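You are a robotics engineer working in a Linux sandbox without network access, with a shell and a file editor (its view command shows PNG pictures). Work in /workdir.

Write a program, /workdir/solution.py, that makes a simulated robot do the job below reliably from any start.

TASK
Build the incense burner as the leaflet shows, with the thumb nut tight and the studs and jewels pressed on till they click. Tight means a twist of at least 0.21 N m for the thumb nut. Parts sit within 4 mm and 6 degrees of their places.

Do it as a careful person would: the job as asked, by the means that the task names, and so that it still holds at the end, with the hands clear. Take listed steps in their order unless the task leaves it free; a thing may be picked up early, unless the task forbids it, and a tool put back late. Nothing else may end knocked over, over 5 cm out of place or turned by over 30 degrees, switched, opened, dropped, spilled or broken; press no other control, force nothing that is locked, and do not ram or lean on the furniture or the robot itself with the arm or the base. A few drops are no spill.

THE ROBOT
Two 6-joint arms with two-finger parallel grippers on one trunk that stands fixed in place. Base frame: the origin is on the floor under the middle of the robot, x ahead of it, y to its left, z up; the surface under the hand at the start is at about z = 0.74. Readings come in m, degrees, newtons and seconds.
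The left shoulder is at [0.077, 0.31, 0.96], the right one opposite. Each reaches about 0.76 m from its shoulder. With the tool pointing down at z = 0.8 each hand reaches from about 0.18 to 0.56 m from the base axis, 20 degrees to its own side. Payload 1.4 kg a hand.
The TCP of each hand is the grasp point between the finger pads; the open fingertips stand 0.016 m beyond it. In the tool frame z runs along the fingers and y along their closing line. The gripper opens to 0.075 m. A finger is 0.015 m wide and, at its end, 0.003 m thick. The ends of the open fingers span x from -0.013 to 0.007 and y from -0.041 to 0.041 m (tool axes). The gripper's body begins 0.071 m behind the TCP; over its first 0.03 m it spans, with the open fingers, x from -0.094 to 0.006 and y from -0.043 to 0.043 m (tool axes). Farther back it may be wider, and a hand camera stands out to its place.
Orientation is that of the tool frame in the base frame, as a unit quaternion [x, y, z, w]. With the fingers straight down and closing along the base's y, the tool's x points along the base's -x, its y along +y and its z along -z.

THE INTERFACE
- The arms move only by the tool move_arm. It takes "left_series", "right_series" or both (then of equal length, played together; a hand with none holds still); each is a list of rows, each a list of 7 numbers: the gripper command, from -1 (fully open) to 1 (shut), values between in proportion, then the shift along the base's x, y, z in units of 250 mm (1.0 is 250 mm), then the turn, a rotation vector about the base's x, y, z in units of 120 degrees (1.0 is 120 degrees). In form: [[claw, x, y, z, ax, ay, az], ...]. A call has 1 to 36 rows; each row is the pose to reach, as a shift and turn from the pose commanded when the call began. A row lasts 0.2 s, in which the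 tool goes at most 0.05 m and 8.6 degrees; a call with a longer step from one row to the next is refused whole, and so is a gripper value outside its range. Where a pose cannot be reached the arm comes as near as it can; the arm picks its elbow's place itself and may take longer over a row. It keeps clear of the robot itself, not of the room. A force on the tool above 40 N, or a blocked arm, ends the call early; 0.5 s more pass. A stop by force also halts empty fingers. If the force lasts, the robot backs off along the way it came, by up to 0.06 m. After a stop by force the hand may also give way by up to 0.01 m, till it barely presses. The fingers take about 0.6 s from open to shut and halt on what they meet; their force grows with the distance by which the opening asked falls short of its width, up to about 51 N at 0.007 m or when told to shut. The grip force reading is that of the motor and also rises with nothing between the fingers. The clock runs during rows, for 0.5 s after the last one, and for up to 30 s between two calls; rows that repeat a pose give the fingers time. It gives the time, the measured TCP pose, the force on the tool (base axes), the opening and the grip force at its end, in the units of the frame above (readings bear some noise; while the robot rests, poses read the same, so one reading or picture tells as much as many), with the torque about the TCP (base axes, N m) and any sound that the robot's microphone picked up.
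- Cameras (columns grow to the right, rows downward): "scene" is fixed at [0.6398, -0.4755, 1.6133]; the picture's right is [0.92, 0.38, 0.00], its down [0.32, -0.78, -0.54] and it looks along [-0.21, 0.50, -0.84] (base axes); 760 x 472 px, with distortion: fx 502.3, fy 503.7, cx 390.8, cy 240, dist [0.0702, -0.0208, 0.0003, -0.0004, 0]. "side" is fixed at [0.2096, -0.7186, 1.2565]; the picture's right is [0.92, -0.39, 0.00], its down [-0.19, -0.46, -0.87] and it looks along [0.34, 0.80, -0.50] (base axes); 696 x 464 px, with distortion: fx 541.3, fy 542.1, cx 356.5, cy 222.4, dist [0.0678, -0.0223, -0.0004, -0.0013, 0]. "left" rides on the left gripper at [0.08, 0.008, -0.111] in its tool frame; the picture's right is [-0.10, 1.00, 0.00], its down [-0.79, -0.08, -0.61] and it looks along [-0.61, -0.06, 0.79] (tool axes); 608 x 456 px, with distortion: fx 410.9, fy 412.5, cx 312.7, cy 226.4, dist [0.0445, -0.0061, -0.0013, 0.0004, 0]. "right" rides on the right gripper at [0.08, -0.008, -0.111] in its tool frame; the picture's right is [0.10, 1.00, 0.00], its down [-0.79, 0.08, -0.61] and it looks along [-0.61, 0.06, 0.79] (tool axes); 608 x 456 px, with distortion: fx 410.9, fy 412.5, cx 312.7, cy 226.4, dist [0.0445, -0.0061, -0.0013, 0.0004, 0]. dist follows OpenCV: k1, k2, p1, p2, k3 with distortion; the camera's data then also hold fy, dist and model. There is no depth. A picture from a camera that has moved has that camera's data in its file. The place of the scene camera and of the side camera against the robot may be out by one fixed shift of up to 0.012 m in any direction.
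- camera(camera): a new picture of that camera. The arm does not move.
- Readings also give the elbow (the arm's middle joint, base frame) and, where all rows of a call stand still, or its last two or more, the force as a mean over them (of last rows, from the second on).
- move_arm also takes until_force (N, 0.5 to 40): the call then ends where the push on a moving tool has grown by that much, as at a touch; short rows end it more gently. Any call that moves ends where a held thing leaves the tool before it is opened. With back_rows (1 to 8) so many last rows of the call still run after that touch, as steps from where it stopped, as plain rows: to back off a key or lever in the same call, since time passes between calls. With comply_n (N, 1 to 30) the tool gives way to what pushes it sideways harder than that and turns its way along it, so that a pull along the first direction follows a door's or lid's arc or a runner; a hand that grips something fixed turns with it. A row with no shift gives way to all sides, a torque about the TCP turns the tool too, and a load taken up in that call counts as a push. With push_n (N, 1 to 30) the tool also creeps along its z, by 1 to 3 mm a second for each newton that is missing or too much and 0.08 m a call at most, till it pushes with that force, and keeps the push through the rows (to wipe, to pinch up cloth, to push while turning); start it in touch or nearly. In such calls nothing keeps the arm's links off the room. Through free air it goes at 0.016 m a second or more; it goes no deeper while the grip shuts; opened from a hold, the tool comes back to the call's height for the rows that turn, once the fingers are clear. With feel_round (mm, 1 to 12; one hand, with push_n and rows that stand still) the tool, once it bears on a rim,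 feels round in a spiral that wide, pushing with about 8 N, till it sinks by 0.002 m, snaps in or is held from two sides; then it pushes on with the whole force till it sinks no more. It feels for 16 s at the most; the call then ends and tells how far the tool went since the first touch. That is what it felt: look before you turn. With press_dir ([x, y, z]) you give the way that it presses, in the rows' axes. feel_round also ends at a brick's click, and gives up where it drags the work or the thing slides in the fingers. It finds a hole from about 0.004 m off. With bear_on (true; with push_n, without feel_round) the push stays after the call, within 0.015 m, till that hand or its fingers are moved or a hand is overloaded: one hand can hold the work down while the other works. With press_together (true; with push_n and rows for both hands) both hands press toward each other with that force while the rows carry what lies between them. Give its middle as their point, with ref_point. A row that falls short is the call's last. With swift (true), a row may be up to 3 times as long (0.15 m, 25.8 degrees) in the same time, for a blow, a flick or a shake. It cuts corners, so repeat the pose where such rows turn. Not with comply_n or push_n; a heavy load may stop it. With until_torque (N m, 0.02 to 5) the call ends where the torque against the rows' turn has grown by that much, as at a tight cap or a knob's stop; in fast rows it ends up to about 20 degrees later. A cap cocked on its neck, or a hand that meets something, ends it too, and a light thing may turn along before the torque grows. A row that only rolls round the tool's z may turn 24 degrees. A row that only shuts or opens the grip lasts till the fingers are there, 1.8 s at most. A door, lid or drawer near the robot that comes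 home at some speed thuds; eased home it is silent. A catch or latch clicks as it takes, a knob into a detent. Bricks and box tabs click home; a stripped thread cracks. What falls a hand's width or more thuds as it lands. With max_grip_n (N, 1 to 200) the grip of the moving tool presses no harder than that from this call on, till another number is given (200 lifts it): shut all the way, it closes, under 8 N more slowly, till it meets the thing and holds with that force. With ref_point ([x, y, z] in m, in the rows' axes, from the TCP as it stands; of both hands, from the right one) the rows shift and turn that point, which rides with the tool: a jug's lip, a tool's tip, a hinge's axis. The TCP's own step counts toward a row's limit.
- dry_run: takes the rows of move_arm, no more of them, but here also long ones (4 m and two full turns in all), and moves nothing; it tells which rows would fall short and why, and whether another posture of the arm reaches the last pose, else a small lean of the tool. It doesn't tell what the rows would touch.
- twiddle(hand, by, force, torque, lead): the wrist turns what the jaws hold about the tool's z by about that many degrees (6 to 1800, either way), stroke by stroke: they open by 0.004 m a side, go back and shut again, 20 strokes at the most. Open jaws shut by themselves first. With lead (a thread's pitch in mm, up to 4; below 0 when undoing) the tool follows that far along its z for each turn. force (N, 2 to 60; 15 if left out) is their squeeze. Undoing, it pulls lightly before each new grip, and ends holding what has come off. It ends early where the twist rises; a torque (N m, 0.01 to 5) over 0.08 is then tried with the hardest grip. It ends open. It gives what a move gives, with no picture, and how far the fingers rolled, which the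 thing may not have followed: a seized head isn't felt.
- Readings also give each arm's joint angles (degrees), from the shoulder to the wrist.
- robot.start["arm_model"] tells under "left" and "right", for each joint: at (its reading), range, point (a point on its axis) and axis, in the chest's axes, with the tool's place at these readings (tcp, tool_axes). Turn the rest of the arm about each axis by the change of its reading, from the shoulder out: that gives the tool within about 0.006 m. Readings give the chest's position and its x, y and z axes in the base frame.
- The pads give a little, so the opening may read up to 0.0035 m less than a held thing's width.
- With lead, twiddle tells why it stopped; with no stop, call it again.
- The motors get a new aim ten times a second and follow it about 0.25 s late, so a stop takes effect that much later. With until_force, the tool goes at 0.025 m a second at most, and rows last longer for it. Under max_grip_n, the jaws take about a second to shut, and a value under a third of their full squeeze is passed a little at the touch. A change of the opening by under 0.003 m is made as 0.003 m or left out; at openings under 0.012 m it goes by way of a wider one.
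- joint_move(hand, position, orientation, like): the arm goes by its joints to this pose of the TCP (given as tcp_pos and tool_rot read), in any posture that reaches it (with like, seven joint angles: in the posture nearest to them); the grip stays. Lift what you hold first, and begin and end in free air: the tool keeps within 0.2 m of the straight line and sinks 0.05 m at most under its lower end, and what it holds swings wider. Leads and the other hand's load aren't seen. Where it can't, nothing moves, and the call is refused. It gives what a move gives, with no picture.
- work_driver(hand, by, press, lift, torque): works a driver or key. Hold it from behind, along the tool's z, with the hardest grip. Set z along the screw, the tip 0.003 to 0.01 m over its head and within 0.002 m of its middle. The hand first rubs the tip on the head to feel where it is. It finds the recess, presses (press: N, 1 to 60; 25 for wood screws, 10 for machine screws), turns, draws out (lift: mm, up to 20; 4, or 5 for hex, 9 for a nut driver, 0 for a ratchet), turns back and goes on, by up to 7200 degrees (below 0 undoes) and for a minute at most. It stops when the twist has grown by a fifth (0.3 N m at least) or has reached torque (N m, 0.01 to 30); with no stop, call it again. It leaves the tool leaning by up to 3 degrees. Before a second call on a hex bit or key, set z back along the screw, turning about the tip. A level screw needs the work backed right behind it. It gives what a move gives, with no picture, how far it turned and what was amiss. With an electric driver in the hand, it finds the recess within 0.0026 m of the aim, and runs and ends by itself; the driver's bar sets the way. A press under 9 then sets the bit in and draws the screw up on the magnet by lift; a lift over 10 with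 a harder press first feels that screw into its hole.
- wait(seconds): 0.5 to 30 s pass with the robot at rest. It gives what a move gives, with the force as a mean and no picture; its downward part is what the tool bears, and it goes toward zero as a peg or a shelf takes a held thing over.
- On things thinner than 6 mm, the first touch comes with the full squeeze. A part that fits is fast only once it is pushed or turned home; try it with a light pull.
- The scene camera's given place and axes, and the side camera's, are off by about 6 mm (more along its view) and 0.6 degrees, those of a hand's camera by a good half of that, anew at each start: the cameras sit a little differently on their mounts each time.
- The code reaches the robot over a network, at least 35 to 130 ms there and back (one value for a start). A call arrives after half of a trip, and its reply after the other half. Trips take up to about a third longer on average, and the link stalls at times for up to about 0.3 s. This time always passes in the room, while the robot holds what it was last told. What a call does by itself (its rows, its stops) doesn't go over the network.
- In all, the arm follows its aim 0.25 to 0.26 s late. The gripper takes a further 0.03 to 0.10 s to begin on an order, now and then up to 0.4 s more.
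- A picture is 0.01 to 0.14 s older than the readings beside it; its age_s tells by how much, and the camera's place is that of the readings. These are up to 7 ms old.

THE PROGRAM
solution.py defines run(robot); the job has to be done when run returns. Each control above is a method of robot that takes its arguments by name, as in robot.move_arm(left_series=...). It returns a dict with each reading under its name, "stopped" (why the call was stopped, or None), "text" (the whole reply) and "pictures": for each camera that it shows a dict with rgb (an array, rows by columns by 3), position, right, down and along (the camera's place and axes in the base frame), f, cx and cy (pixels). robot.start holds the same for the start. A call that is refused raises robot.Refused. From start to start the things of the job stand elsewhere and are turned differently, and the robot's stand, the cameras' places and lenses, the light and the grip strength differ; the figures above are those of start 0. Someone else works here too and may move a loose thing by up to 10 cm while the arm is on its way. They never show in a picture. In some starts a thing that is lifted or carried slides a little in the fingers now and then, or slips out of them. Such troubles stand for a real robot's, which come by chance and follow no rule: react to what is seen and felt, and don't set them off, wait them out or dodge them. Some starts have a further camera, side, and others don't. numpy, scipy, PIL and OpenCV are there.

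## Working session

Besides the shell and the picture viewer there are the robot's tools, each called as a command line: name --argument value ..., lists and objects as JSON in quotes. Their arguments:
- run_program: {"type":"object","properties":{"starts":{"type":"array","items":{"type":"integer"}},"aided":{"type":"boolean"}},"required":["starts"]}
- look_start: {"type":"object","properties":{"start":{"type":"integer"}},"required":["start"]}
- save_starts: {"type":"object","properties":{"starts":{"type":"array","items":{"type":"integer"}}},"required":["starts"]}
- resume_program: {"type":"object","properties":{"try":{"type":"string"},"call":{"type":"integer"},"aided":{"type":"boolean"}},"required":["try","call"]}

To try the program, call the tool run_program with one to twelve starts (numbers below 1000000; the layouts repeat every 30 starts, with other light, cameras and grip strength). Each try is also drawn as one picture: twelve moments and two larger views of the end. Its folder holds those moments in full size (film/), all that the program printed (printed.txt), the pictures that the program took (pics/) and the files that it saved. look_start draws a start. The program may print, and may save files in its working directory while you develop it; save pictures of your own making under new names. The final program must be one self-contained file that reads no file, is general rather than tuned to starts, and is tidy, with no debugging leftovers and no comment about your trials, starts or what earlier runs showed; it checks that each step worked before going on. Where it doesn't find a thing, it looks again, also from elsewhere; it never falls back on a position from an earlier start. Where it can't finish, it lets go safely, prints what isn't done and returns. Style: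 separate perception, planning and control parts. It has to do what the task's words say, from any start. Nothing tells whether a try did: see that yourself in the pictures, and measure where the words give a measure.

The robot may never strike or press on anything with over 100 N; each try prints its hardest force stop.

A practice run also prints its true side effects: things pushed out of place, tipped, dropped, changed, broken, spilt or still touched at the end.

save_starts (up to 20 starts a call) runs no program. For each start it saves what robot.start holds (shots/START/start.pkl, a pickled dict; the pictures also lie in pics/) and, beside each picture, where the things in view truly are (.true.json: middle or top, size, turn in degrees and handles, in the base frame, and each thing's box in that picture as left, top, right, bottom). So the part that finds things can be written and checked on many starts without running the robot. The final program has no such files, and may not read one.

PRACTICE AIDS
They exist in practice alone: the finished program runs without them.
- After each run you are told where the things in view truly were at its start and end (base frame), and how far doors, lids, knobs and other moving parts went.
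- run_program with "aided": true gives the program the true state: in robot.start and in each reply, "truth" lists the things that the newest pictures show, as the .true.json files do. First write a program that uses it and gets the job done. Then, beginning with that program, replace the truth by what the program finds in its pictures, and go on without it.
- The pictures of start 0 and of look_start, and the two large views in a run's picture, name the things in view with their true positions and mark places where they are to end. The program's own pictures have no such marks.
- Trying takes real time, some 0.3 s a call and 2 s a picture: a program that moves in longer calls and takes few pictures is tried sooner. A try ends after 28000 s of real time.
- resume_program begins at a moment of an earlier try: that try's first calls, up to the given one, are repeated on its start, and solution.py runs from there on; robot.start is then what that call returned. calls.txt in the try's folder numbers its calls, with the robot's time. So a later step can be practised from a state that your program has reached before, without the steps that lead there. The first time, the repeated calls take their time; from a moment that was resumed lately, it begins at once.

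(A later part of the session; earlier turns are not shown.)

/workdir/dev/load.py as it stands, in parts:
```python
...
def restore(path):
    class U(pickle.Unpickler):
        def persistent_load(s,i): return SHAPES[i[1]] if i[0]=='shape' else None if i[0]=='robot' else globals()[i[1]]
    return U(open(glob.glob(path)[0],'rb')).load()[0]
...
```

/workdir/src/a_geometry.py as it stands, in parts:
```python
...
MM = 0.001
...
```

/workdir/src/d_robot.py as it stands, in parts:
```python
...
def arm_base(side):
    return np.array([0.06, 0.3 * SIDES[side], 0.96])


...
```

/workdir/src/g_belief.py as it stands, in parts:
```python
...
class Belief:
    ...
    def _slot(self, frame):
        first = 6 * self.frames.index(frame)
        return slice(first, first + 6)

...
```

```bash
cd /workdir && cat dev/lg.sh dev/hooks.py dev/x7.py | head -150; N=70 W=200 dev/lg.sh 034_start181 70 112
```

```text
#!/bin/bash
# lg.sh run from to [exclude regex]
awk -v a=$2 -v b=$3 'match($0,/^\[[0-9]+\]/){n=substr($0,2,RLENGTH-2)+0} n>=a&&n<=b' /workdir/runs/$1/log.txt | grep -v "allow a turn\|~~\|\^^" | grep -v "${4:-zzzz}" | tr -s ' ' | sed 's/\[ /[/g;s/ \]/]/g;s/\. / /g;s/\.\]/]/g' | cut -c1-${W:-170} | head -${N:-70}

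# ---------------------------------------------------------------- dev hooks
import pickle,time,sys,traceback,io
np.set_printoptions(precision=1,suppress=True,linewidth=220)
_LOG=open('log.txt','w',buffering=1)
_S=dict(call=0,pic=0,moves=[])
def log(*a): print('[%d]'%_S['call'],*a,file=_LOG)
def say(*a): log('##',*a)
class _Robot:
    def __init__(s,r): s._r=r;s.start=r.start;s.Refused=r.Refused
    def __getattr__(s,n):
        f=getattr(s._r,n)
        def g(**k):
            r=f(**k);_S['call']+=1
            if n!='camera':
                extra=[l for l in r['text'].split('\n') if l and 'allow' not in l and not l.startswith(('t:','left_','right_','chest','stops so'))]
                if extra or r['stopped']: log('   TEXT',n,r['stopped'],extra)
            if 't' in r: _S['t']=r['t']
            if 'truth' in r: _S['truth']=r['truth']
            return r
        return g
def _wrap(cls,name):
    def deco(f):
        old=getattr(cls,name);setattr(cls,name,lambda s,*a,**k:f(old,s,*a,**k))
    return deco
def mmdeg(t): return np.r_[t[:3]/MM,np.degrees(t[3:])]
@_wrap(Arms,'send')
def _(old,s,side,aims,*a,**k):
    a0,r0=s.aim[side],s.read[side]
    try: old(s,side,aims,*a,**k)
    finally: _S['moves'].append((side,a0,r0,aims[-1],s.read[side],len(aims),sys._getframe(2).f_code.co_name,s.reply[side+'_force']))
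@_wrap(Arms,'nudge')
def _(old,s,side,pose,*a,**k):
    e0=mmdeg(twist_between(pose,s.world.hands[side].pose));old(s,side,pose,*a,**k)
    log('      nudge',side[0],e0[:3],'->',mmdeg(twist_between(pose,s.world.hands[side].pose)),'F',s.reply[side+'_force'])
@_wrap(Setback,'__init__')
def _(old,s,*a): old(s,*a);say('SETBACK',*a)
def _trace(cls,name,pre=None,post=None):
    @_wrap(cls,name)
    def _(old,s,*a,**k):
        if pre: pre(s,*a,**k)
        r=old(s,*a,**k)
        if post: post(s,*a,**k)
        return r
def _at(tag): return lambda s,*a:log('   ',tag,s.thing.name,'AT',mmdeg(s.seat.error(s.thing))-[0,0,s.seat.gate/MM*(tag not in('home',)),0,0,0],'F',s.arms.reply[s.side+'_force'])
for _n in ('look','hover','sink','rub','bears_on_gate'): _trace(Fitting,_n,None,_at(_n))
def _tilt(g): return round(math.degrees(math.atan2(-g.tool[:3,0]@g.away,-g.tool[:3,2]@g.away)))
_trace(Fitting,'run',lambda s:say('fit',s.thing.name,s.side,'cost %.1f'%s.setting.cost,'tilt',_tilt(s.load.grasp),s.world.hands[s.side].joints_for(s.setting.tool).round()))
_trace(Fitting,'run',None,lambda s:say('DONE',s.thing.name,mmdeg(s.seat.error(s.thing)),'clicked'*(s.thing in s.world.clicked),'cpu %.0f'%time.process_time()))
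_trace(Job,'move',lambda s,o,w:o and say('move',w,o.side,'cost %.1f'%o.cost,'tilt',_tilt(o.grasp),(o.thing.middle/MM).round(),'to',(o.seat.pose[:3,3]/MM).round()))
_trace(Job,'advance',lambda s,step,seats:checkpoint((s,),step.name))
_trace(Job,'rework',lambda s,k,seat:(checkpoint((s,),'rework'),say('refit',k.__name__,seat.name,mmdeg(seat.error(s.occupant(seat))))))
_trace(Job,'tighten',lambda s,seat:checkpoint((s,),'screw'))
_trace(Job,'make_room',lambda s,t:say('search room for',t.name))
_trace(Arms,'turn',None,lambda s,side,ax,ang,**k: log('      turn %.0f'%ang,'torque',s.reply[side+'_wrist_torque'][2],'F',s.reply[side+'_force'],'roll %.0f'%s.world.hands[side].joints[5]))
_trace(Twisting,'look',None,lambda s:log('   foot',(s.world.foot.pose[:2,3]/MM).round(),'%.1f cap %.1f'%(heading(s.world.foot.pose[:3,0]),wrap(heading(s.world.named('capital')[0].local[:3,0]),90)),s.thing.name,mmdeg(s.seat.error(s.thing))))
_trace(Tightening,'run',lambda s:say('tighten',s.side),lambda s:say('TIGHT',mmdeg(s.seat.error(s.thing))))
_trace(Squaring,'run',lambda s:say('square',s.side,'%.1f'%s.askew),lambda s:say('SQUARED %.1f'%s.askew))
_trace(Skills,'pass_over',lambda s,side,m:say('pass cost %.1f'%m.cost,(m.giving[:3,3]/MM).round()))
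_trace(Skills,'search',lambda s,n,*a:say('search',n))
_trace(Skills,'survey',None,lambda s:say('survey',[(t.name,round(float(t.evidence))) for t in s.world.things if t.evidence<8],s.world.missing()))
_trace(Arms,'bear',None,lambda s,side,f,*a:log('     lean',f,'F',s.reply[side+'_force']))
@_wrap(Arms,'set_gap')
def _(old,s,side,gap,**k):
    old(s,side,gap,**k);log('     gap',side[0],'%.1f -> %.1f'%(gap/MM,s.world.hands[side].gap/MM),s.reply[side+'_grasp_force'])
@_wrap(Arms,'picture')
def _(old,s,*a,**k):
    p=old(s,*a,**k);p.call=_S['call'];_S.setdefault('shots',{})[p.call]={h:(v.joints,v.gap) for h,v in s.world.hands.items()};return p
def overlay(p,fit,name):
    pix=fit.outline.pixels;c=(pix.min(0)+pix.max(0))/2;r=max((pix.max(0)-pix.min(0)).max()/2+12,45)
    sc=160/r;M=np.array([[sc,0,160-c[0]*sc],[0,sc,160-c[1]*sc]])
    im=cv2.warpAffine((255*(np.clip(p.rgb[...,::-1],0,255)/255.)**.7).astype(np.uint8),M,(320,320),flags=cv2.INTER_CUBIC)
    for u,ok in zip(pix*sc+M[:,2],(np.abs(fit.misses)<1)&(fit.weights>.4)): cv2.circle(im,(int(u[0]*16),int(u[1]*16)),10,(0,255,0) if ok else (0,0,255),-1,cv2.LINE_AA,4)
    if p.name in SIDES: im=im[::-1,::-1].copy()
    cv2.putText(im,'%d %s %s %.2f s%.1f'%(p.call,p.name[0],name,fit.support,fit.surprise),(2,12),0,.45,(0,255,255),1)
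    os.makedirs('ov',exist_ok=True);cv2.imwrite('ov/%04d_%s.jpg'%(p.call,name),im)
@_wrap(World,'fit')
def _(old,s,p,t,*a,**k):
    fit=old(s,p,t,*a,**k)
    if fit is None: log('    fit',p.name,t.name,None)
    else:
        pose=t.shape.alike(s.cameras[p.name].pose@fit.pose,t.pose)
        log('    fit',p.name,t.name,'n%d sup %.2f surprise %.1f'%(fit.count,fit.support,fit.surprise),mmdeg(twist_between(t.pose,pose)));overlay(p,fit,t.name)
        if not a and fit.support>.4:
            C=inverse(s.cameras[p.name].pose);_S.setdefault('fits',[]).append((p.call,p.name,t.name,fit.pose,fit.support,p.mount,p.finger_gap,C@t.pose,isinstance(t.parent,Hand),[(o.name,C@o.pose) for o in s.things if o is not t and norm(o.middle-t.middle)<.2]))
    return fit
class _P(pickle.Pickler):
    def persistent_id(s,o):
        if isinstance(o,Shape): return ('shape',o.name)
        if isinstance(o,_Robot): return ('robot',0)
        if isinstance(o,type) and globals().get(o.__name__) is o: return ('class',o.__name__)
def checkpoint(obj,tag):
    os.makedirs('cp',exist_ok=True)
    with open('cp/%04d_%s_t%.1f.pkl'%(_S['call'],tag,_S.get('t',0)),'wb') as f: _P(f).dump((obj,_S['call']))
def restore(path,robot=None):
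    class U(pickle.Unpickler):
        def persistent_load(s,i): return SHAPES[i[1]] if i[0]=='shape' else robot if i[0]=='robot' else globals()[i[1]]
    obj,_S['call']=U(open(path,'rb')).load();return obj
def run(robot):
    try: experiment(_Robot(robot))
    except Exception: log("## CRASH",*[l.strip()[:90] for l in traceback.format_exc().splitlines() if not any(x in l for x in ("old","lambda",", in _","~~","^^"))][-5:]);print("crashed")
    log('cpu %.0f'%time.process_time());pickle.dump(_S['moves'],open('moves.pkl','wb'));pickle.dump(_S.get('shots'),open('shots.pkl','wb'));pickle.dump(_S.get('fits'),open('fits.pkl','wb'))

_trace(Skills,'lay_down',lambda s,side,st:say('lay',s.loads[side].thing.name,side,(st.tool[:3,3]/MM).round(),'lie %.0f'%angle_between((st.tool@s.loads[side].thing.local)[:3,2],UP)))
Job.MOVES_PER_CHORE=20
def experiment(robot):
    if robot.start['t']>1: job=resume(robot)[0]
    else: job=Job(robot);job.skills.survey()
    while True:
        try: job.build();say('ALL DONE');break
        except Setback as e:
            if LEAFLET[0].name in('stud','jewel') and LEAFLET[0].name in str(e).split(':')[0]: say('SKIP');del LEAFLET[0]
            else: say('GAVE UP');break
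    job.withdraw();checkpoint((job,),'end')
[70] gap l 25.8 -> 25.6 0.1
[72] fit left foot None
[72] fit left foot None
[72] fit left jewel n233 sup 0.64 surprise 0.5 [2.2 -0.1 0.2 -0 -0.2 -0]
[72] fit left jewel n233 sup 0.65 surprise 0.4 [2.2 -0.1 0.1 -0 -0.1 -0]
[72] ## move foot right cost 0.8 tilt 30 [470 -24 822] to [360 50 740]
[75] fit right foot n109 sup 0.70 surprise 1.2 [-0.2 -0.2 1.4 0 0.2 -0.1]
[75] fit right foot n108 sup 0.69 surprise 0.8 [-0.3 -0.2 1.5 0.1 0 -0.1]
[76] nudge r [-1.7 1.7 49.2] -> [1.5 -1.6 2.5 -0.1 -0.7 -0.3] F [-2.7, -0.9, -0.3]
[77] fit right foot n193 sup 0.64 surprise 1.8 [1 -2.1 -0.1 -0.2 -0 -0.2]
[77] fit right foot n192 sup 0.64 surprise 0.7 [1 -2.1 -0.1 -0.2 0 -0.2]
[78] nudge r [0.7 -0 12.6] -> [-0.4 -0.1 -0.2 -0.2 0 -0.1] F [0.0, 0.3, 0.8]
[79] gap r 0.0 -> 11.9 51.4
[80] fit right foot n196 sup 0.70 surprise 0.6 [0.4 0.7 0.2 0.3 0 -0]
[80] fit right foot n196 sup 0.70 surprise 0.4 [0.4 0.7 0.2 0.3 0.1 -0]
[82] fit right foot n197 sup 0.72 surprise 0.5 [0 -0 0.1 -0 0.1 0]
[82] ## lay foot right [360 44 880] lie 0
[84] fit right foot n197 sup 0.68 surprise 0.5 [-0.1 0.2 -0.2 0 0 -0]
[84] fit right foot n197 sup 0.68 surprise 0.1 [-0.1 0.2 -0.2 0.1 0 -0]
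[85] nudge r [6.8 -2.6 62.4] -> [-4.4 -1.6 4.3 -0.1 0.5 0.6] F [2.4, 1.6, -4.1]
[86] nudge r [-4.4 -1.6 11.3] -> [-1.4 0.3 4 0.4 -0.2 0.4] F [1.3, 1.2, -1.0]
[88] gap r 21.8 -> 21.8 0.6
[90] fit right foot None
[90] fit right foot None
[91] fit scene foot n575 sup 0.30 surprise 3.0 [12.7 -1.4 -2.3 -0.1 -0.1 0.1]
[91] fit scene foot n571 sup 0.32 surprise 2.6 [15.1 -6.9 -1 -0.1 0 -2.2]
[91] fit scene foot n566 sup 0.64 surprise 0.8 [-7.5 -1 -0.2 0.1 -0.1 -0.3]
[91] fit scene foot n483 sup 0.29 surprise 1.6 [-8.1 -14.6 -0.9 -0 0 -1.7]
[91] ## SETBACK the foot is not where it was
[91] ## move foot left cost 0.5 tilt 15 [437 40 822] to [360 50 740]
[94] fit left foot None
[94] fit left foot n254 sup 0.11 surprise 2.5 [8.5 5.3 1.9 0.8 -0.4 7.2]
[95] fit scene foot n565 sup 0.64 surprise 0.4 [-0.1 0.2 -0.3 0.1 -0.1 -0.1]
[95] fit scene foot n565 sup 0.64 surprise 0.7 [-0.4 0.2 -0.4 0.1 -0.2 0]
[96] nudge l [-0.1 1.8 50.7] -> [-0.3 -0.7 -1.2 0.4 0.4 -0.1] F [0.9, -0.3, 0.2]
[97] fit left foot n285 sup 0.15 surprise 2.2 [5.2 7.3 0.3 0.5 -0.5 -0.1]
[97] fit left foot n275 sup 0.12 surprise 1.8 [4.2 7.5 -0.5 0.7 -0.5 2.6]
[98] fit scene foot n496 sup 0.65 surprise 0.4 [-0.1 0.2 -0.3 0 -0.1 -0]
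[98] fit scene foot n496 sup 0.65 surprise 0.4 [-0.2 0.1 -0.3 0 -0.1 -0.1]
[99] nudge l [-0.3 -0.8 8.8] -> [-0.1 0.7 -1.6 0.3 0.1 0] F [7.0, -4.5, 0.7]
[100] nudge l [-0.1 0.7 -1.6] -> [0.5 1.2 -0.4 0 0.1 0.1] F [4.2, -3.5, 0.8]
[101] gap l 0.0 -> 0.0 39.3
[101] ## SETBACK the foot is not in the fingers
[103] gap l 25.8 -> 25.9 0.0
[104] ## move foot left cost 0.9 tilt 20 [437 40 822] to [360 50 740]
[106] fit left foot None
[106] fit left foot n196 sup 0.11 surprise 1.5 [7.7 1.5 2.4 0.1 -0.8 -3]
[107] fit scene foot n563 sup 0.64 surprise 0.5 [-0 0.1 -0.1 0.1 -0.1 -0]
[107] fit scene foot n563 sup 0.64 surprise 0.6 [-0.2 -0 -0.1 0.1 -0.2 -0.1]
[108] nudge l [0.5 0 47.8] -> [-0.9 1.7 -0.5 0.1 0.3 0] F [2.8, -0.5, -0.2]
[109] fit left foot None
[109] fit left foot n240 sup 0.14 surprise 2.3 [-6.5 -8.7 -2.4 -1.1 0.1 1]
[110] fit scene foot n503 sup 0.65 surprise 0.4 [-0.1 0.1 -0.2 0 -0.1 -0]
[110] fit scene foot n501 sup 0.65 surprise 0.3 [-0.1 -0 -0.2 0 -0.1 -0.1]
[111] nudge l [-0.9 1.6 9.5] -> [0.1 -0.4 3.9 -0.2 -0.2 -0] F [0.3, -0.7, -0.5]
[112] nudge l [0.1 -0.4 3.9] -> [-0.6 -0.3 0.8 -0.2 -0.1 -0.1] F [0.7, 0.2, -0.4]
```

```bash
cd /workdir && ls runs/034_start181/ runs/034_start181/ov | head -60; cat dev/v.py | head -30; N=40 W=200 dev/lg.sh 034_start181 30 70
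```

```text
runs/034_start181/:
calls.txt
cp
film.png
fits.pkl
log.txt
moves.pkl
ov
printed.txt
shots.pkl
solution.py

runs/034_start181/ov:
0009_foot.jpg
0009_lid.jpg
0009_strip.jpg
0011_capital.jpg
0011_foot.jpg
0011_neck.jpg
0011_strip.jpg
0013_capital.jpg
0013_foot.jpg
0013_neck.jpg
0015_capital.jpg
0019_capital.jpg
0021_capital.jpg
0021_foot.jpg
0021_neck.jpg
0024_capital.jpg
0024_foot.jpg
0024_lid.jpg
0024_neck.jpg
0024_strip.jpg
0026_capital.jpg
0026_foot.jpg
0026_lid.jpg
0026_neck.jpg
0026_strip.jpg
0028_capital.jpg
0028_foot.jpg
0028_lid.jpg
0028_strip.jpg
0032_body.jpg
0034_body.jpg
0034_lid.jpg
0034_liner.jpg
0034_strip.jpg
0036_capital.jpg
0036_foot.jpg
0036_lid.jpg
0036_strip.jpg
0039_band.jpg
0039_foot.jpg
0041_band.jpg
0041_foot.jpg
0044_band.jpg
0046_band.jpg
0048_band.jpg
0054_band.jpg
0056_foot.jpg
# usage: v.py cols run:item,item ...   item = CALL (raw picture, rotated upright) | CALL_name (overlay) 
import sys,glob,os,cv2,numpy as np
def raw(run,n):
    d=f'/workdir/runs/{run}';f=glob.glob(f'{d}/raw/{n:04d}_*.jpg')
    if not f:
        calls=[int(l.split()[0]) for l in open(d+'/calls.txt') if 'camera' in l]
        fs=[f for f in sorted(glob.glob(d+'/pics/*.png'),key=lambda f:int(os.path.basename(f).split('_')[0])) if not os.path.basename(f).startswith('000')];f=[fs[calls.index(n)-len(calls)]]
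    im=cv2.imread(f[0]);im=(255*(im/255.)**.75).astype(np.uint8)
    if 'left' in f[0] or 'right' in f[0]: im=im[::-1,::-1].copy()
    s=float(os.environ.get('H',320))/im.shape[0];im=cv2.resize(im,None,fx=s,fy=s,interpolation=cv2.INTER_AREA)
    cv2.putText(im,f'{run} {n}',(3,14),0,.5,(0,255,255),1);return im
ims=[]
for a in sys.argv[2:]:
    run,items=a.split(':');run=os.path.basename(glob.glob(f'/workdir/runs/{run.replace("s","_start")}')[0])
    for it in items.split(','):
        if '_' in it:
            n,name=it.split('_');ims+=[cv2.imread(f) for f in sorted(glob.glob(f'/workdir/runs/{run}/ov/{int(n):04d}_{name}*.jpg'))[:1]]
        else:
            try: ims.append(raw(run,int(it)))
            except Exception as e: print('no',it)
cols=int(sys.argv[1]);h=max(i.shape[0] for i in ims)
rows=[np.hstack([cv2.copyMakeBorder(i,0,h-i.shape[0],0,0,0) for i in ims[k:k+cols]]) for k in range(0,len(ims),cols)];w=max(r.shape[1] for r in rows)
cv2.imwrite('/workdir/dev/v.png',np.vstack([cv2.copyMakeBorder(r,0,0,0,w-r.shape[1],0) for r in rows]))
[30] fit right strip None
[30] fit right strip None
[30] fit right capital None
[30] fit right capital None
[30] fit right lid None
[30] fit right lid None
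[30] fit right foot None
[30] fit right foot None
[30] fit right neck None
[30] fit right neck None
[32] fit right strip None
[32] fit right strip None
[32] fit right capital None
[32] fit right capital None
[32] fit right lid None
[32] fit right lid None
[32] fit right body n267 sup 0.78 surprise 0.5 [0.1 0.4 0.1 0.1 -0 0.1]
[32] fit right foot None
[32] fit right foot None
[32] fit right neck None
[32] fit right neck None
[34] fit right strip n64 sup 0.94 surprise 1.9 [1.8 2.4 0.9 0.2 -0.2 0.2]
[34] fit right capital None
[34] fit right capital None
[34] fit right lid n195 sup 0.76 surprise 1.0 [0 -0.7 -0.5 0 0.1 -0.1]
[34] fit right liner n318 sup 0.78 surprise 1.9 [1.2 1.2 0.1 -0 -0 0.1]
[34] fit right body n312 sup 0.76 surprise 0.7 [-0.1 0.1 0.3 -0 -0.1 -0.1]
[34] fit right foot None
[34] fit right foot None
[34] fit right neck None
[34] fit right neck None
[36] fit right strip n70 sup 0.86 surprise 0.8 [-0.7 -1 -0 -0.1 -0 -0.1]
[36] fit right capital n37 sup 0.72 surprise 1.1 [0.1 0 0.8 0.1 -0.1 0.2]
[36] fit right lid n87 sup 0.84 surprise 2.3 [0.6 0.5 0.2 -0 -0 -0.3]
[36] fit right liner None
[36] fit right liner None
[36] fit right body None
[36] fit right body None
[36] fit right foot n450 sup 0.73 surprise 0.8 [-0.1 -0 0.3 0.1 0 0.1]
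[36] fit right neck None
```

View /workdir/runs/034_start181/film.png

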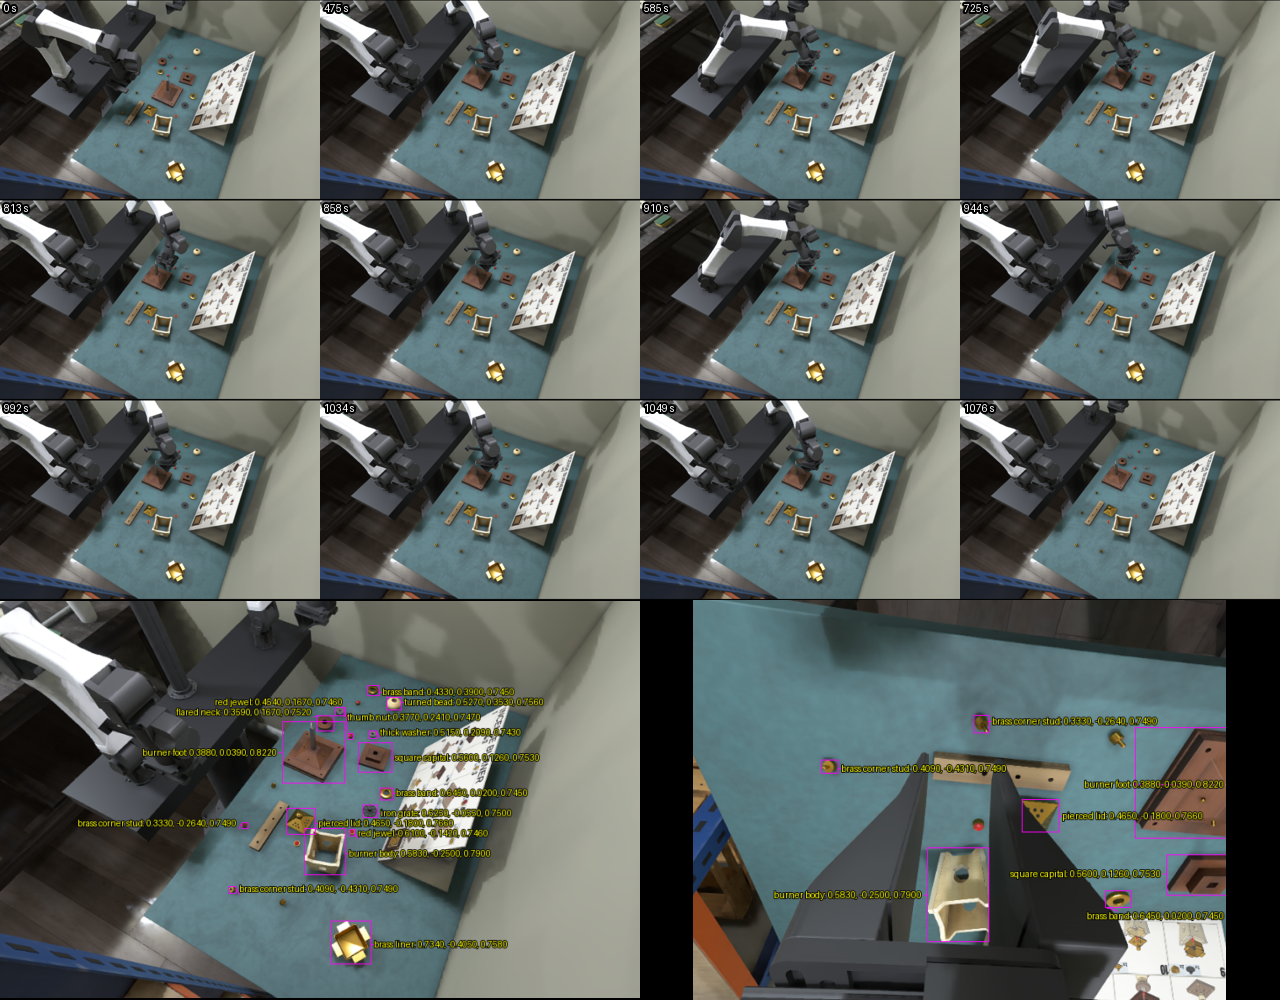

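```bash
cd /workdir && python dev/v.py 4 034s181:84_foot,91_foot,94_foot,95_foot,97_foot,98_foot,106_foot,109_foot; grep -n "" runs/034_start181/calls.txt | sed -n 80,100p; grep "## move" runs/034_start181/log.txt | head -70 | cut -c1-100 | awk '{print $1,$5,$10,$11,$12,$13}' | tr '\n' ';'
```

```text
80:80 135.9 s camera
81:81 138.1 s move_arm
82:82 138.2 s camera
83:83 142.2 s move_arm
84:84 142.3 s camera
85:85 144.5 s move_arm
86:86 145.7 s move_arm
87:87 146.8 s move_arm
88:88 148.0 s move_arm
89:89 149.8 s move_arm
90:90 149.9 s camera
91:91 150.0 s camera
92:92 154.9 s move_arm
93:93 158.1 s move_arm
94:94 158.2 s camera
95:95 158.4 s camera
96:96 160.3 s move_arm
97:97 160.4 s camera
98:98 160.7 s camera
99:99 161.8 s move_arm
100:100 162.9 s move_arm
[37] left [355. 100. 745.] to;[54] left [410. 98. 746.] to;[72] right [470. -24. 822.] to;[91] left [437. 40. 822.] to;[104] left [437. 40. 822.] to;[116] left [437. 40. 822.] to;[131] left [437. 40. 822.] to;[143] right [437. 40. 822.] to;[155] left [437. 40. 822.] to;[167] left [437. 40. 822.] to;[178] left [437. 40. 822.] to;[191] left [437. 40. 822.] to;[204] right [437. 40. 822.] to;[223] left [437. 40. 822.] to;[236] left [437. 40. 822.] to;[247] left [437. 40. 822.] to;[260] right [437. 40. 822.] to;[273] left [437. 40. 822.] to;[290] left [437. 40. 822.] to;[302] left [437. 40. 822.] to;[316] right [437. 40. 822.] to;[331] left [437. 40. 822.] to;[344] left [437. 40. 822.] to;[356] left [437. 40. 822.] to;[367] left [437. 40. 822.] to;[380] left [437. 40. 822.] to;[393] left [437. 40. 822.] to;[404] left [437. 40. 822.] to;[416] left [437. 40. 822.] to;[428] left [437. 40. 822.] to;[442] right [437. 40. 822.] to;[454] right [437. 40. 822.] to;[469] left [437. 40. 822.] to;[481] left [437. 40. 822.] to;[495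] left [437. 40. 822.] to;[507] left [437. 40. 822.] to;[526] left [437. 40. 822.] to;[541] right [437. 40. 822.] to;[553] left [437. 40. 822.] to;[566] right [437. 40. 822.] to;[578] left [437. 40. 822.] to;[590] left [437. 40. 822.] to;[602] left [437. 40. 822.] to;[614] left [437. 40. 822.] to;[625] left [437. 40. 822.] to;[640] left [437. 40. 822.] to;[651] left [437. 40. 822.] to;[663] left [437. 40. 822.] to;[676] left [437. 40. 822.] to;[688] left [437. 40. 822.] to;[706] left [437. 40. 822.] to;[717] right [437. 40. 822.] to;[735] left [437. 40. 822.] to;[747] left [437. 40. 822.] to;[759] left [437. 40. 822.] to;[771] left [437. 40. 822.] to;[786] left [437. 40. 822.] to;[798] left [437. 40. 822.] to;[810] left [437. 40. 822.] to;[822] left [437. 40. 822.] to;[837] left [437. 40. 822.] to;[849] left [437. 40. 822.] to;
```

View /workdir/dev/v.png

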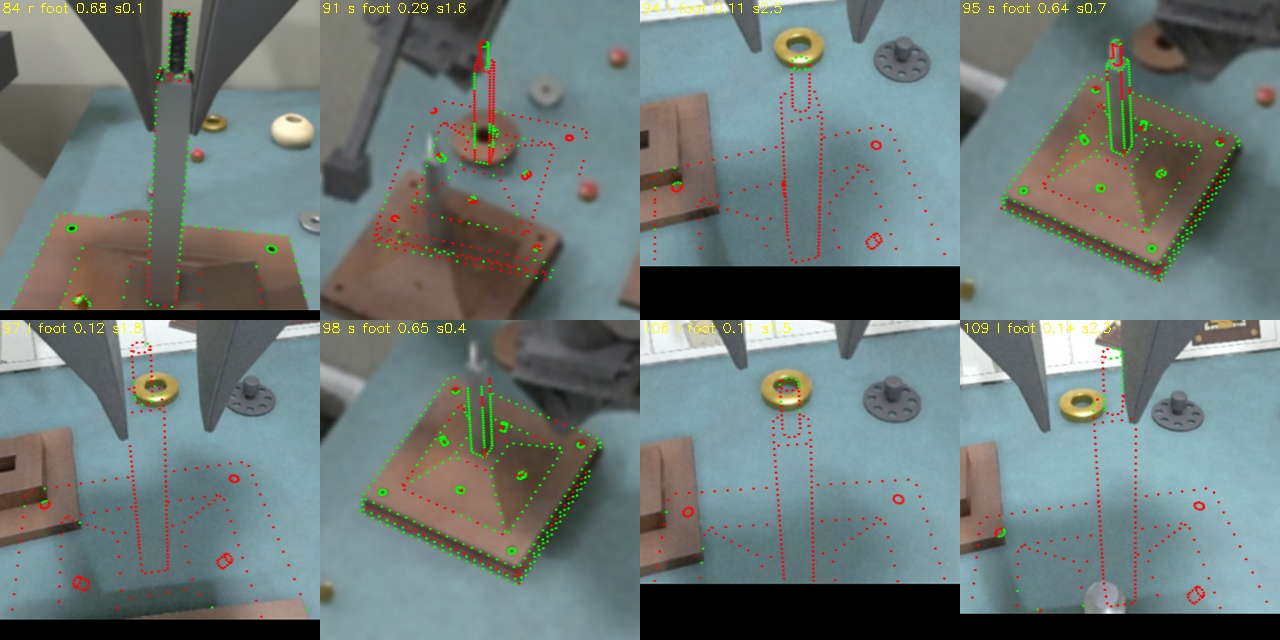

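```bash
cd /workdir && ls runs/034_start181/cp | head -5; cat dev/load.py; cat > dev/t25.py <<'E'
import sys,glob
sys.path.insert(0,'/workdir/dev')
from load import *
import json
for pat in sys.argv[1:]:
  for d in sorted(glob.glob('/workdir/runs/'+pat)):
    cps=sorted(glob.glob(d+'/cp/*'))
    if not cps: continue
    out=[]
    for f in (cps[0],cps[-1]):
        try: job=restore(f)[0]
        except Exception as e: print(d,'err',e);continue
        w=job.world
        for n in ('scene','side'):
            if n in w.cameras:
                c=w.cameras[n];s=w.belief._slot(c)
                out.append((n,(c.local[:3,3]/MM).round(),(np.sqrt(np.diag(w.belief.covariance[s,s]))[:3]/MM).round(1)))
        out.append([(h.parent.local[:3,3]-arm_base(h.side)).round(3)*1000 for h in w.hands.values()])
    print(d[-12:],*out)
E
python dev/t25.py '034_*'
```

```text
0037_stud_t85.1.pkl
0091_stud_t149.8.pkl
0104_stud_t168.7.pkl
0116_stud_t180.0.pkl
0131_stud_t195.0.pkl
import glob,pickle,time,sys
for f in sorted(glob.glob('/workdir/src/*.py')): exec(compile(open(f).read(),f,'exec'))
np.set_printoptions(precision=2,suppress=True,linewidth=200)
def entries(run):
    for t,c,r,l in pickle.load(open(f'/workdir/runs/{run}/log.pkl','rb')):
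        p=Picture(c,r['pictures'][c]);p.raw=r['pictures'][c]['rgb'];p.tag=t;p.l=l;p.run=run
        if c in SIDES:
            p.tool=pose_from_reading(l[c+'_tcp_pos'],l[c+'_tool_rot']);p.q=joints_from_reading(c,l[c+'_joint angles'])
            p.mask_fingers(inverse(p.tool)@p.nominal,l[c+'_finger_gap'])
        yield p
def draw(p,pix,sc=3,pad=12,size=None,cols=None):
    lo=np.maximum(pix.min(0)-pad,0).astype(int);hi=np.minimum(pix.max(0)+pad,[p.width,p.height]).astype(int)
    if size: sc=size/max(hi-lo)
    im=(255*(np.clip(p.rgb[lo[1]:hi[1],lo[0]:hi[0],::-1],0,255)/255.)**.65).astype(np.uint8)
    im=cv2.resize(im,None,fx=sc,fy=sc,interpolation=cv2.INTER_CUBIC)
    for i,u in enumerate((pix-lo+.5)*sc-.5): cv2.circle(im,(int(u[0]*16),int(u[1]*16)),14,(0,255,0) if cols is None or cols[i] else (0,0,255),-1,cv2.LINE_AA,4)
    return im
def sheet(ims,cols,out='/workdir/dev/v.png'):
    h=max(i.shape[0] for i in ims); w=max(i.shape[1] for i in ims)
    ims=[cv2.copyMakeBorder(i,0,h-i.shape[0],0,w-i.shape[1],0) for i in ims]
    while len(ims)%cols: ims.append(np.zeros_like(ims[0]))
    cv2.imwrite(out,np.vstack([np.hstack(ims[i:i+cols]) for i in range(0,len(ims),cols)]))
def label(im,t): cv2.putText(im,t,(2,12),0,.42,(0,255,255),1);return im
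RUNS6=['006_start%d'%s for s in (0,1,3,7,9,17,21,44)]
exec(open('/workdir/dev/dims.py').read())
def viewer(p,shape):
    def at(T):
        m=shape.outline(inverse(T)[:3,3]);k=p.shows(apply(T,m[0]));return [c[k] for c in m]
    return at
def true_pose(t):
    n=NAMES[t['name']];c=t['centre']
    return shift(c[0],c[1],c[2]-t['size'][2]/2 if abs(c[2]-t['size'][2]/2-.74)>.002 else .74)@turn_z(t['yaw'])
def cam_prior(p,cam,T,sd=spread(4,2.5),own=spread(1,1)):
    L=lever(T[:3,3]-p.tool[:3,3]);C=L@np.diag(sd**2)@L.T+np.diag(own**2);A=twist_axes(cam[:3,:3].T);return A@C@A.T
def restore(path):
    class U(pickle.Unpickler):
        def persistent_load(s,i): return SHAPES[i[1]] if i[0]=='shape' else None if i[0]=='robot' else globals()[i[1]]
    return U(open(glob.glob(path)[0],'rb')).load()[0]
import json,functools
@functools.cache
def _index(run):
    d=glob.glob('/workdir/runs/'+run.replace('s','_start') if '_' not in run else '/workdir/runs/'+run)[0]
    calls=[int(l.split()[0]) for l in open(d+'/calls.txt') if 'camera' in l]
    fs=[f for f in sorted(glob.glob(d+'/pics/*.png'),key=lambda f:int(os.path.basename(f).split('_')[0])) if not os.path.basename(f).startswith('000')]
    return d,dict(zip(calls[::-1],fs[::-1]))
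def shot(run,call,mount=None,gap=None):
    f=_index(run)[1][call] if call else None;j=json.load(open(f[:-4]+'.json'));j['rgb']=cv2.imread(f)[...,::-1].copy()
    p=Picture(f[:-4].split('_')[-1],j);p.call=call
    if mount is not None: p.mask_fingers(mount,gap)
    return p
def fits(run): return pickle.load(open(_index(run)[0]+'/fits.pkl','rb')) or []
034_start180 ('scene', array([ 681., -635., 1443.]), array([4.9, 4.6, 1. ])) ('side', array([ 240.,  205., 1763.]), array([8., 8., 8.])) [array([-17.,   1.,   1.]), array([2., 6., 1.])] ('scene', array([ 685., -635., 1443.]), array([3. , 2. , 0.9])) ('side', array([ 240.,  205., 1763.]), array([8., 8., 8.])) [array([-14.,   2.,  10.]), array([6., 3., 1.])]
034_start181 ('scene', array([ 783., -544., 1663.]), array([5.6, 5.5, 3.9])) ('side', array([ 247., -811., 1426.]), array([8., 8., 8.])) [array([-25.,   5.,   0.]), array([-45.,   6.,   0.])] ('scene', array([ 792., -543., 1663.]), array([4.4, 3.9, 1.8])) ('side', array([ 247., -811., 1426.]), array([8., 8., 8.])) [array([-25.,   6.,  -2.]), array([-47.,   7.,  -0.])]
034_start182 ('scene', array([ 648., -479., 1612.]), array([4.6, 4.5, 1.2])) ('side', array([ 270.,   16., 1787.]), array([8., 8., 8.])) [array([-0.,  1.,  1.]), array([8., 2., 2.])] ('scene', array([ 655., -477., 1612.]), array([2.4, 1.8, 1. ])) ('side', array([ 270.,   16., 1787.]), array([8., 8., 8.])) [array([ 6.,  4., -1.]), array([14.,  4.,  2.])]
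034_start183 ('scene', array([ 281.,    3., 1778.]), array([4.6, 4.4, 1. ])) ('side', array([ 821.,  191., 2126.]), array([8., 8., 8.])) [array([ 7., 10., -2.]), array([ 6., -0., -1.])] ('scene', array([ 287.,    2., 1778.]), array([2.4, 2. , 0.8])) ('side', array([ 821.,  191., 2126.]), array([8., 8., 8.])) [array([12.,  9., -2.]), array([ 7.,  4., -3.])]
034_start184 ('scene', array([ 365., -567., 1535.]), array([4.8, 4.2, 1.5])) ('side', array([ 307.,  173., 1806.]), array([8., 8., 8.])) [array([-8.,  1.,  1.]), array([8., 4., 2.])] ('scene', array([ 370., -569., 1536.]), array([2.5, 1.4, 1.1])) ('side', array([ 307.,  173., 1806.]), array([8., 8., 8.])) [array([-2., -4.,  8.]), array([12.,  1.,  2.])]
034_start185 ('scene', array([ 326., -636., 1407.]), array([5. , 4.2, 1.3])) ('side', array([ 244.,  -49., 1779.]), array([8., 8., 8.])) [array([ 4., -0.,  1.]), array([-4., -2.,  1.])] ('scene', array([ 329., -639., 1407.]), array([2.7, 1.3, 1. ])) ('side', array([ 244.,  -49., 1779.]), array([8., 8., 8.])) [array([ 5., -6., -0.]), array([-2., -4.,  2.])]
034_start186 ('scene', array([ 262., -519., 1662.]), array([4.9, 4.2, 1.6])) ('side', array([ -14.,  112., 2130.]), array([8., 8., 8.])) [array([5., 2., 1.]), array([ 6., -3.,  1.])] ('scene', array([ 262., -520., 1661.]), array([3.4, 1.8, 1.4])) ('side', array([ -14.,  112., 2130.]), array([8., 8., 8.])) [array([6., 1., 1.]), array([ 6., -4.,  1.])]
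034_start187 ('scene', array([ 776., -229., 1763.]), array([4.4, 4.9, 1.2])) ('side', array([ 218., -777., 1377.]), array([8., 8., 8.])) [array([-8.,  3.,  2.]), array([ 9., -5.,  1.])] ('scene', array([ 776., -230., 1763.]), array([3.1, 3.2, 1.2])) ('side', array([ 218., -777., 1377.]), array([8., 8., 8.])) [array([-5.,  3.,  1.]), array([ 8., -4.,  0.])]
034_start188 ('scene', array([ 344., -896., 1131.]), array([5.2, 4.2, 0.8])) ('side', array([ -73., -312., 2134.]), array([8., 8., 8.])) [array([ 0., -5., -1.]), array([-5., -5.,  0.])] ('scene', array([ 346., -894., 1131.]), array([3.3, 1.4, 0.7])) ('side', array([ -73., -312., 2134.]), array([8., 8., 8.])) [array([ 2., -7.,  2.]), array([-3., -4.,  1.])]
034_start189 ('scene', array([ 426., -546., 1617.]), array([4.7, 4.2, 1.5])) ('side', array([ 268.,  231., 1808.]), array([8., 8., 8.])) [array([12.,  6.,  1.]), array([-15.,   3.,   1.])] ('scene', array([ 427., -547., 1617.]), array([3.7, 2.1, 1.5])) ('side', array([ 268.,  231., 1808.]), array([8., 8., 8.])) [array([13.,  4., -0.]), array([-13.,   3.,   2.])]
034_start190 ('scene', array([ 792., -486., 1699.]), array([4.7, 4.9, 1.4])) ('side', array([ 108.,  231., 2174.]), array([8., 8., 8.])) [array([ 9., -1.,  1.]), array([ 2., -4.,  1.])] ('scene', array([ 795., -487., 1699.]), array([2.4, 2.2, 1.2])) ('side', array([ 108.,  231., 2174.]), array([8., 8., 8.])) [array([14., -3., -1.]), array([ 6., -5., -1.])]
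034_start191 ('scene', array([ 336., -747., 1421.]), array([5.1, 4.2, 1.1])) ('side', array([ 270.,  130., 1773.]), array([8., 8., 8.])) [array([7., 2., 1.]), array([-14.,  -6.,  -0.])] ('scene', array([ 333., -748., 1421.]), array([3. , 1.2, 1. ])) ('side', array([ 270.,  130., 1773.]), array([8., 8., 8.])) [array([ 3., -3., -7.]), array([-15., -10.,   1.])]
```

```bash
cd /workdir && N=40 W=200 dev/lg.sh 034_start181 0 29 None; grep -n "scene" runs/034_start181/log.txt | head; cat runs/034_start181/printed.txt | head
```

```text
[3] gap l 5.0 -> 5.9 0.1
[6] gap r 5.0 -> 5.9 0.0
[9] fit left strip n36 sup 0.60 surprise 2.9 [85.8 -7.1 26.4 -0.9 -6.4 1.3]
[9] fit left strip n36 sup 0.63 surprise 3.1 [82.3 -8.7 26.9 -2.2 -2.5 -2.9]
[9] fit left lid n93 sup 0.43 surprise 4.5 [-17.8 -2.7 -4.9 0.8 -0.3 0.6]
[9] fit left foot n67 sup 0.21 surprise 3.2 [3.6 2.2 8.1 0.5 -1.6 -2.1]
[9] fit left foot n70 sup 0.23 surprise 1.6 [7.3 3.1 1 0.1 -0.3 2.9]
[11] fit left strip n36 sup 0.49 surprise 4.0 [-7.2 10.7 -12.6 0.9 0.7 -1.5]
[11] fit left strip n13 sup 0.63 surprise 1.4 [3.1 8.1 -3.3 0.3 -0 -0.3]
[11] fit left capital n278 sup 0.22 surprise 4.2 [20.7 -0.8 -1.6 1 0.2 -4.7]
[11] fit left capital n278 sup 0.23 surprise 3.0 [18.6 8 0.1 0.5 0.3 -6.5]
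[11] fit left foot n233 sup 0.71 surprise 2.9 [5.8 8.1 -3.5 0.8 0.6 0.2]
[11] fit left foot n235 sup 0.72 surprise 2.4 [5.9 7.7 -3.7 0.6 0.8 -0.1]
[11] fit left neck n228 sup 0.70 surprise 1.2 [-0.5 1 0.7 0.1 0.1 -0]
[11] fit left neck n228 sup 0.70 surprise 0.5 [-0.5 1 0.4 0.1 0.1 0]
[13] fit left capital n260 sup 0.82 surprise 0.5 [-0.3 -0.4 0 -0 0.1 0.1]
[13] fit left foot n223 sup 0.77 surprise 1.7 [0.9 -0.5 0.7 -0.1 0.2 0.3]
[13] fit left neck n229 sup 0.68 surprise 1.7 [-0.6 0.8 0.3 0 0 0]
[13] fit left neck n229 sup 0.70 surprise 0.5 [-0.8 0.8 0.1 0.1 0.1 0]
[15] fit left capital n97 sup 0.77 surprise 1.1 [0.4 1.5 -0.2 0.2 0.1 0.2]
[19] fit left capital n74 sup 0.86 surprise 1.2 [-0.9 -1.6 -0.4 -0.1 0.2 -0.2]
[21] fit left capital n212 sup 0.90 surprise 1.1 [1.5 1.6 1.1 0.1 -0.2 0.1]
[21] fit left foot n174 sup 0.87 surprise 2.8 [1.5 0.7 0.1 -0.2 0.2 0.1]
[21] fit left neck n188 sup 0.75 surprise 1.0 [-0.2 0.4 0.4 0 0 0]
[24] fit right capital n118 sup 0.82 surprise 3.8 [37 -35.8 -40.3 -3 3 -4.9]
[24] fit right strip n59 sup 0.27 surprise 3.7 [-9.4 2.4 0.1 -0.2 -0.7 0.3]
[24] fit right strip n63 sup 0.20 surprise 1.7 [-7.2 -0.4 -0.7 0.1 -0.2 -7.7]
[24] fit right foot n263 sup 0.62 surprise 5.7 [14.9 1.2 -3.5 0.5 1.6 3.8]
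[24] fit right foot n260 sup 0.59 surprise 2.8 [14.9 -0 -2 0.2 0.7 3.3]
[24] fit right lid n44 sup 0.31 surprise 4.0 [-12.1 15.6 -1.5 0.1 0 -4.3]
[24] fit right neck n29 sup 0.87 surprise 3.3 [-9.4 -13.4 -0.6 -0 -0.2 -0]
[26] fit right strip n37 sup 0.78 surprise 1.4 [0.4 -3 1.6 -0.3 -0.1 -0.1]
[26] fit right capital n125 sup 0.81 surprise 0.7 [-0.3 0.5 0.2 0 -0 0.1]
[26] fit right foot n497 sup 0.62 surprise 0.9 [-0.1 0.5 -0.3 0.1 0 -0]
[26] fit right foot n495 sup 0.62 surprise 0.5 [-0.3 0.5 -0.2 0.1 0.1 0]
[26] fit right lid n164 sup 0.23 surprise 3.2 [-15.7 -4.1 -0.2 0 -0 -2.2]
[26] fit right neck n105 sup 0.33 surprise 2.8 [1.9 2 -0.5 0.1 0 -0]
[26] fit right neck n67 sup 0.73 surprise 3.3 [10.5 13.1 0.2 0.1 -0 -0]
[28] fit right strip n125 sup 0.75 surprise 0.9 [0.5 -0.3 0.5 -0.1 -0.2 -0.3]
[28] fit right capital n31 sup 0.95 surprise 1.3 [1.3 -0.7 0.1 0.1 0 -0.2]
192:[91]     fit scene foot n575 sup 0.30 surprise 3.0 [12.7 -1.4 -2.3 -0.1 -0.1  0.1]
193:[91]     fit scene foot n571 sup 0.32 surprise 2.6 [15.1 -6.9 -1.  -0.1  0.  -2.2]
194:[91]     fit scene foot n566 sup 0.64 surprise 0.8 [-7.5 -1.  -0.2  0.1 -0.1 -0.3]
195:[91]     fit scene foot n483 sup 0.29 surprise 1.6 [ -8.1 -14.6  -0.9  -0.    0.   -1.7]
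200:[95]     fit scene foot n565 sup 0.64 surprise 0.4 [-0.1  0.2 -0.3  0.1 -0.1 -0.1]
201:[95]     fit scene foot n565 sup 0.64 surprise 0.7 [-0.4  0.2 -0.4  0.1 -0.2  0. ]
205:[98]     fit scene foot n496 sup 0.65 surprise 0.4 [-0.1  0.2 -0.3  0.  -0.1 -0. ]
206:[98]     fit scene foot n496 sup 0.65 surprise 0.4 [-0.2  0.1 -0.3  0.  -0.1 -0.1]
215:[107]     fit scene foot n563 sup 0.64 surprise 0.5 [-0.   0.1 -0.1  0.1 -0.1 -0. ]
216:[107]     fit scene foot n563 sup 0.64 surprise 0.6 [-0.2 -0.  -0.1  0.1 -0.2 -0.1]
```

```bash
cd /workdir && sed -n 125,255p src/e_picture.py
```

```text
    def __init__(self, picture, outline_at, start, prior, covariance, reaches=(7, 5, 3, 2, 2)):
        self.pose, self.support, self.count = start, 0.0, 0
        self.information, self.pull = np.zeros((6, 6)), np.zeros(6)
        stiffness = np.zeros((7, 7))
        stiffness[:6, :6], stiffness[6, 6] = np.linalg.inv(covariance), self.SWELLING ** -2
        swelling = 0.0
        for number, reach in enumerate(reaches):
            if number in (0, len(reaches) - 2):
                model = outline_at(self.pose)
                self.count = len(model[0])
            if self.count < 12:
                return
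            self.outline = Outline(picture, self.pose, *model)
            offsets, weights = self.outline.match(picture, reach)
            jacobian = self.outline.jacobian
            away = np.append(twist_between(prior, self.pose), 0)
            step = np.append(np.zeros(6), swelling)
            share = min(1.0, self.INDEPENDENT_POINTS / (weights.sum() + 1e-6)) / self.PIXEL_NOISE ** 2
            for scale in (reach / 2, reach / 3, reach / 4):
                misses = offsets - jacobian @ step
                trust = share * weights / (1 + (misses / scale) ** 2)
                normal, pull = jacobian.T @ (jacobian * trust[:, None]), jacobian.T @ (offsets * trust)
                step = np.linalg.solve(normal + stiffness, pull - stiffness @ away)
            self.pose, swelling = twisted(self.pose, step[:6]), step[6]
        self.misses, self.weights = offsets - jacobian @ step, weights
        self.support = float(np.mean(weights * np.exp(-0.5 * (self.misses / 0.9) ** 2)))
        coupling = normal[:6, 6] / (normal[6, 6] + stiffness[6, 6])
        self.information = normal[:6, :6] - np.outer(coupling, normal[6, :6])
        self.pull = pull[:6] - coupling * pull[6] - self.information @ step[:6]
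        away = twist_between(prior, self.pose)
        self.surprise = math.sqrt(away @ stiffness[:6, :6] @ away)
        self.merit = self.support - 0.003 * self.surprise ** 2


def edge_maps(picture, low, high, tolerance):
    """For eight edge directions, how well a patch of the picture shows such an edge near each pixel."""
    patch = picture.rgb[low[1]:high[1], low[0]:high[0]]
    hue = unit(patch + 2).astype(np.float32)
    slopes = [cv2.Sobel(patch, cv2.CV_32F, *order, scale=0.25) for order in ((1, 0), (0, 1))]
    lighter = [np.einsum('ijk,ijk->ij', s, hue) for s in slopes]
    scale = (cv2.blur(patch, (9, 9)).mean(2) + 30) ** 2
    xx, xy, yy = ((12 * np.einsum('ijk,ijk->ij', slopes[i], slopes[j]) - 11 * lighter[i] * lighter[j]) / scale
                  for i, j in ((0, 0), (0, 1), (1, 1)))
    power = np.sqrt((xx - yy) ** 2 + 4 * xy ** 2) + 1e-9
    clear = power / (power + 0.15 ** 2)
    window = np.ones((2 * int(tolerance / 2) + 1,) * 2, np.uint8)
    maps = np.zeros((8, patch.shape[0] + 2, patch.shape[1] + 2), np.float32)
    for k in range(8):
        agreement = ((xx - yy) * math.cos(k * math.pi / 4) + 2 * xy * math.sin(k * math.pi / 4)) / power
        near = cv2.dilate(clear * np.maximum(agreement, 0) ** 3, window)
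        maps[k, 1:-1, 1:-1] = cv2.GaussianBlur(near, (0, 0), 0.5 * tolerance)
    return maps


def search_outline(picture, model, pose, covariance, wanted=3, sigmas=3.0):
    """Poses, within the prior's spread, at which the model's outline lies best on edges."""
    picked = np.linspace(0, len(model[0]) - 1, min(len(model[0]), 90)).astype(int)
    points, tangents, outward = (column[picked] for column in model)
    outline = Outline(picture, pose, points, tangents, outward)
    root = np.linalg.cholesky(covariance)
    flow = np.stack([picture.project(apply(twisted(pose, 0.01 * twist), points)) - outline.pixels
                     for twist in root.T], -1) / 0.01
    _, singular, basis = np.linalg.svd(flow.mean(0))
    sliding, bending = basis[:2], basis[2:]
    _, amplitude, mix = np.linalg.svd((flow @ bending.T).reshape(-1, 4) / math.sqrt(len(points)), False)
    bending = mix @ bending

    def lattice(sizes, cell):
        axes = [np.arange(-int(sigmas * s / cell), int(sigmas * s / cell) + 1) * cell / max(s, 1e-9) for s in sizes]
        nodes = np.stack(np.meshgrid(*axes), -1).reshape(-1, len(sizes))
        return nodes[np.linalg.norm(nodes, axis=1) <= sigmas]

    tolerance = 1.5
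    while True:
        slides, bends = lattice(singular, tolerance) @ sliding, lattice(amplitude, 1.3 * tolerance) @ bending
        if len(slides) * len(bends) < 15000:
            break
        tolerance *= 1.25
    shifts, shapes = slides @ flow.mean(0).T, outline.pixels + np.einsum('njk,bk->bnj', flow, bends)
    limit = np.array([picture.width, picture.height])
    low = np.clip(shapes.min((0, 1)) + shifts.min(0) - 4, 0, limit - 4).astype(int)
    high = np.clip(shapes.max((0, 1)) + shifts.max(0) + 5, low + 4, limit).astype(int)
    maps = edge_maps(picture, low, high, tolerance)
    bins = np.round(np.arctan2(outline.normals[:, 1], outline.normals[:, 0]) * 8 / math.pi).astype(int) % 8
    scores = np.empty((len(bends), len(slides)))
    for i, pixels in enumerate(shapes):
        cells = np.clip(pixels + shifts[:, None] - low + 1.5, 0, high - low + 1).astype(int)
        scores[i] = maps[bins, cells[..., 1], cells[..., 0]].mean(1)
    scores -= 0.004 * ((bends ** 2).sum(1)[:, None] + (slides ** 2).sum(1))
    found, top = [], scores.max()
    while len(found) < wanted and scores.max() > max(0.75 * top, 0.05):
        i, j = np.unravel_index(scores.argmax(), scores.shape)
        found.append(twisted(pose, root @ (bends[i] + slides[j])))
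        alike = np.sqrt(((shapes - shapes[i]) ** 2).sum(2).mean(1)) < 2.2 * tolerance
        scores[np.ix_(alike, np.linalg.norm(shifts - shifts[j], axis=1) < 2.2 * tolerance)] = -1
    return found


def fit_outline(picture, outline_at, pose, covariance, rounds=3):
    """The best fit of a model near a prior pose, or None if too little of it is in view."""
    best, centre, region = None, pose, covariance
    for _ in range(rounds):
        model = outline_at(centre)
        starts = search_outline(picture, model, centre, region) if len(model[0]) >= 12 else []
        fits = [Fit(picture, outline_at, start, pose, covariance) for start in starts]
        fit = max((f for f in fits if f.support > 0), key=lambda f: f.merit, default=None)
        if fit is None or (best is not None and fit.merit < best.merit + 0.015):
            break
        best, centre = fit, fit.pose
        slopes = fit.outline.jacobian[:, :6]
        region = np.linalg.inv(np.linalg.inv(covariance) + slopes.T @ slopes / len(slopes) / 1.2 ** 2)
    return best


def find_mount(shots, nominal):
    """A hand camera's place in the tool's frame, from pictures of the fingers at known gaps."""
    def finger_edges(gap):
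        corners = FINGER_OUTLINE[0 if gap > 0.05 else 2:] + [0, gap / 2, 0]
        lines = [along_polyline(corners * [1, sign, 1], 2.8 * MM) for sign in (-1, 1)]
        points, tangents = (np.concatenate(column) for column in zip(*lines))
        return lambda pose: (points, tangents, 0 * points)

    pose = inverse(nominal)
    covariance = lever(pose[:3, 3]) @ np.diag(spread([3, 2.5, 4], 0.25) ** 2) @ lever(pose[:3, 3]).T
    for picture, gap in shots:
        fit = fit_outline(picture, finger_edges(gap), pose, covariance)
        if fit is not None and fit.support > 0.45:
            pose, covariance = fit.pose, np.linalg.inv(np.linalg.inv(covariance) + fit.information)
    return inverse(pose)
```

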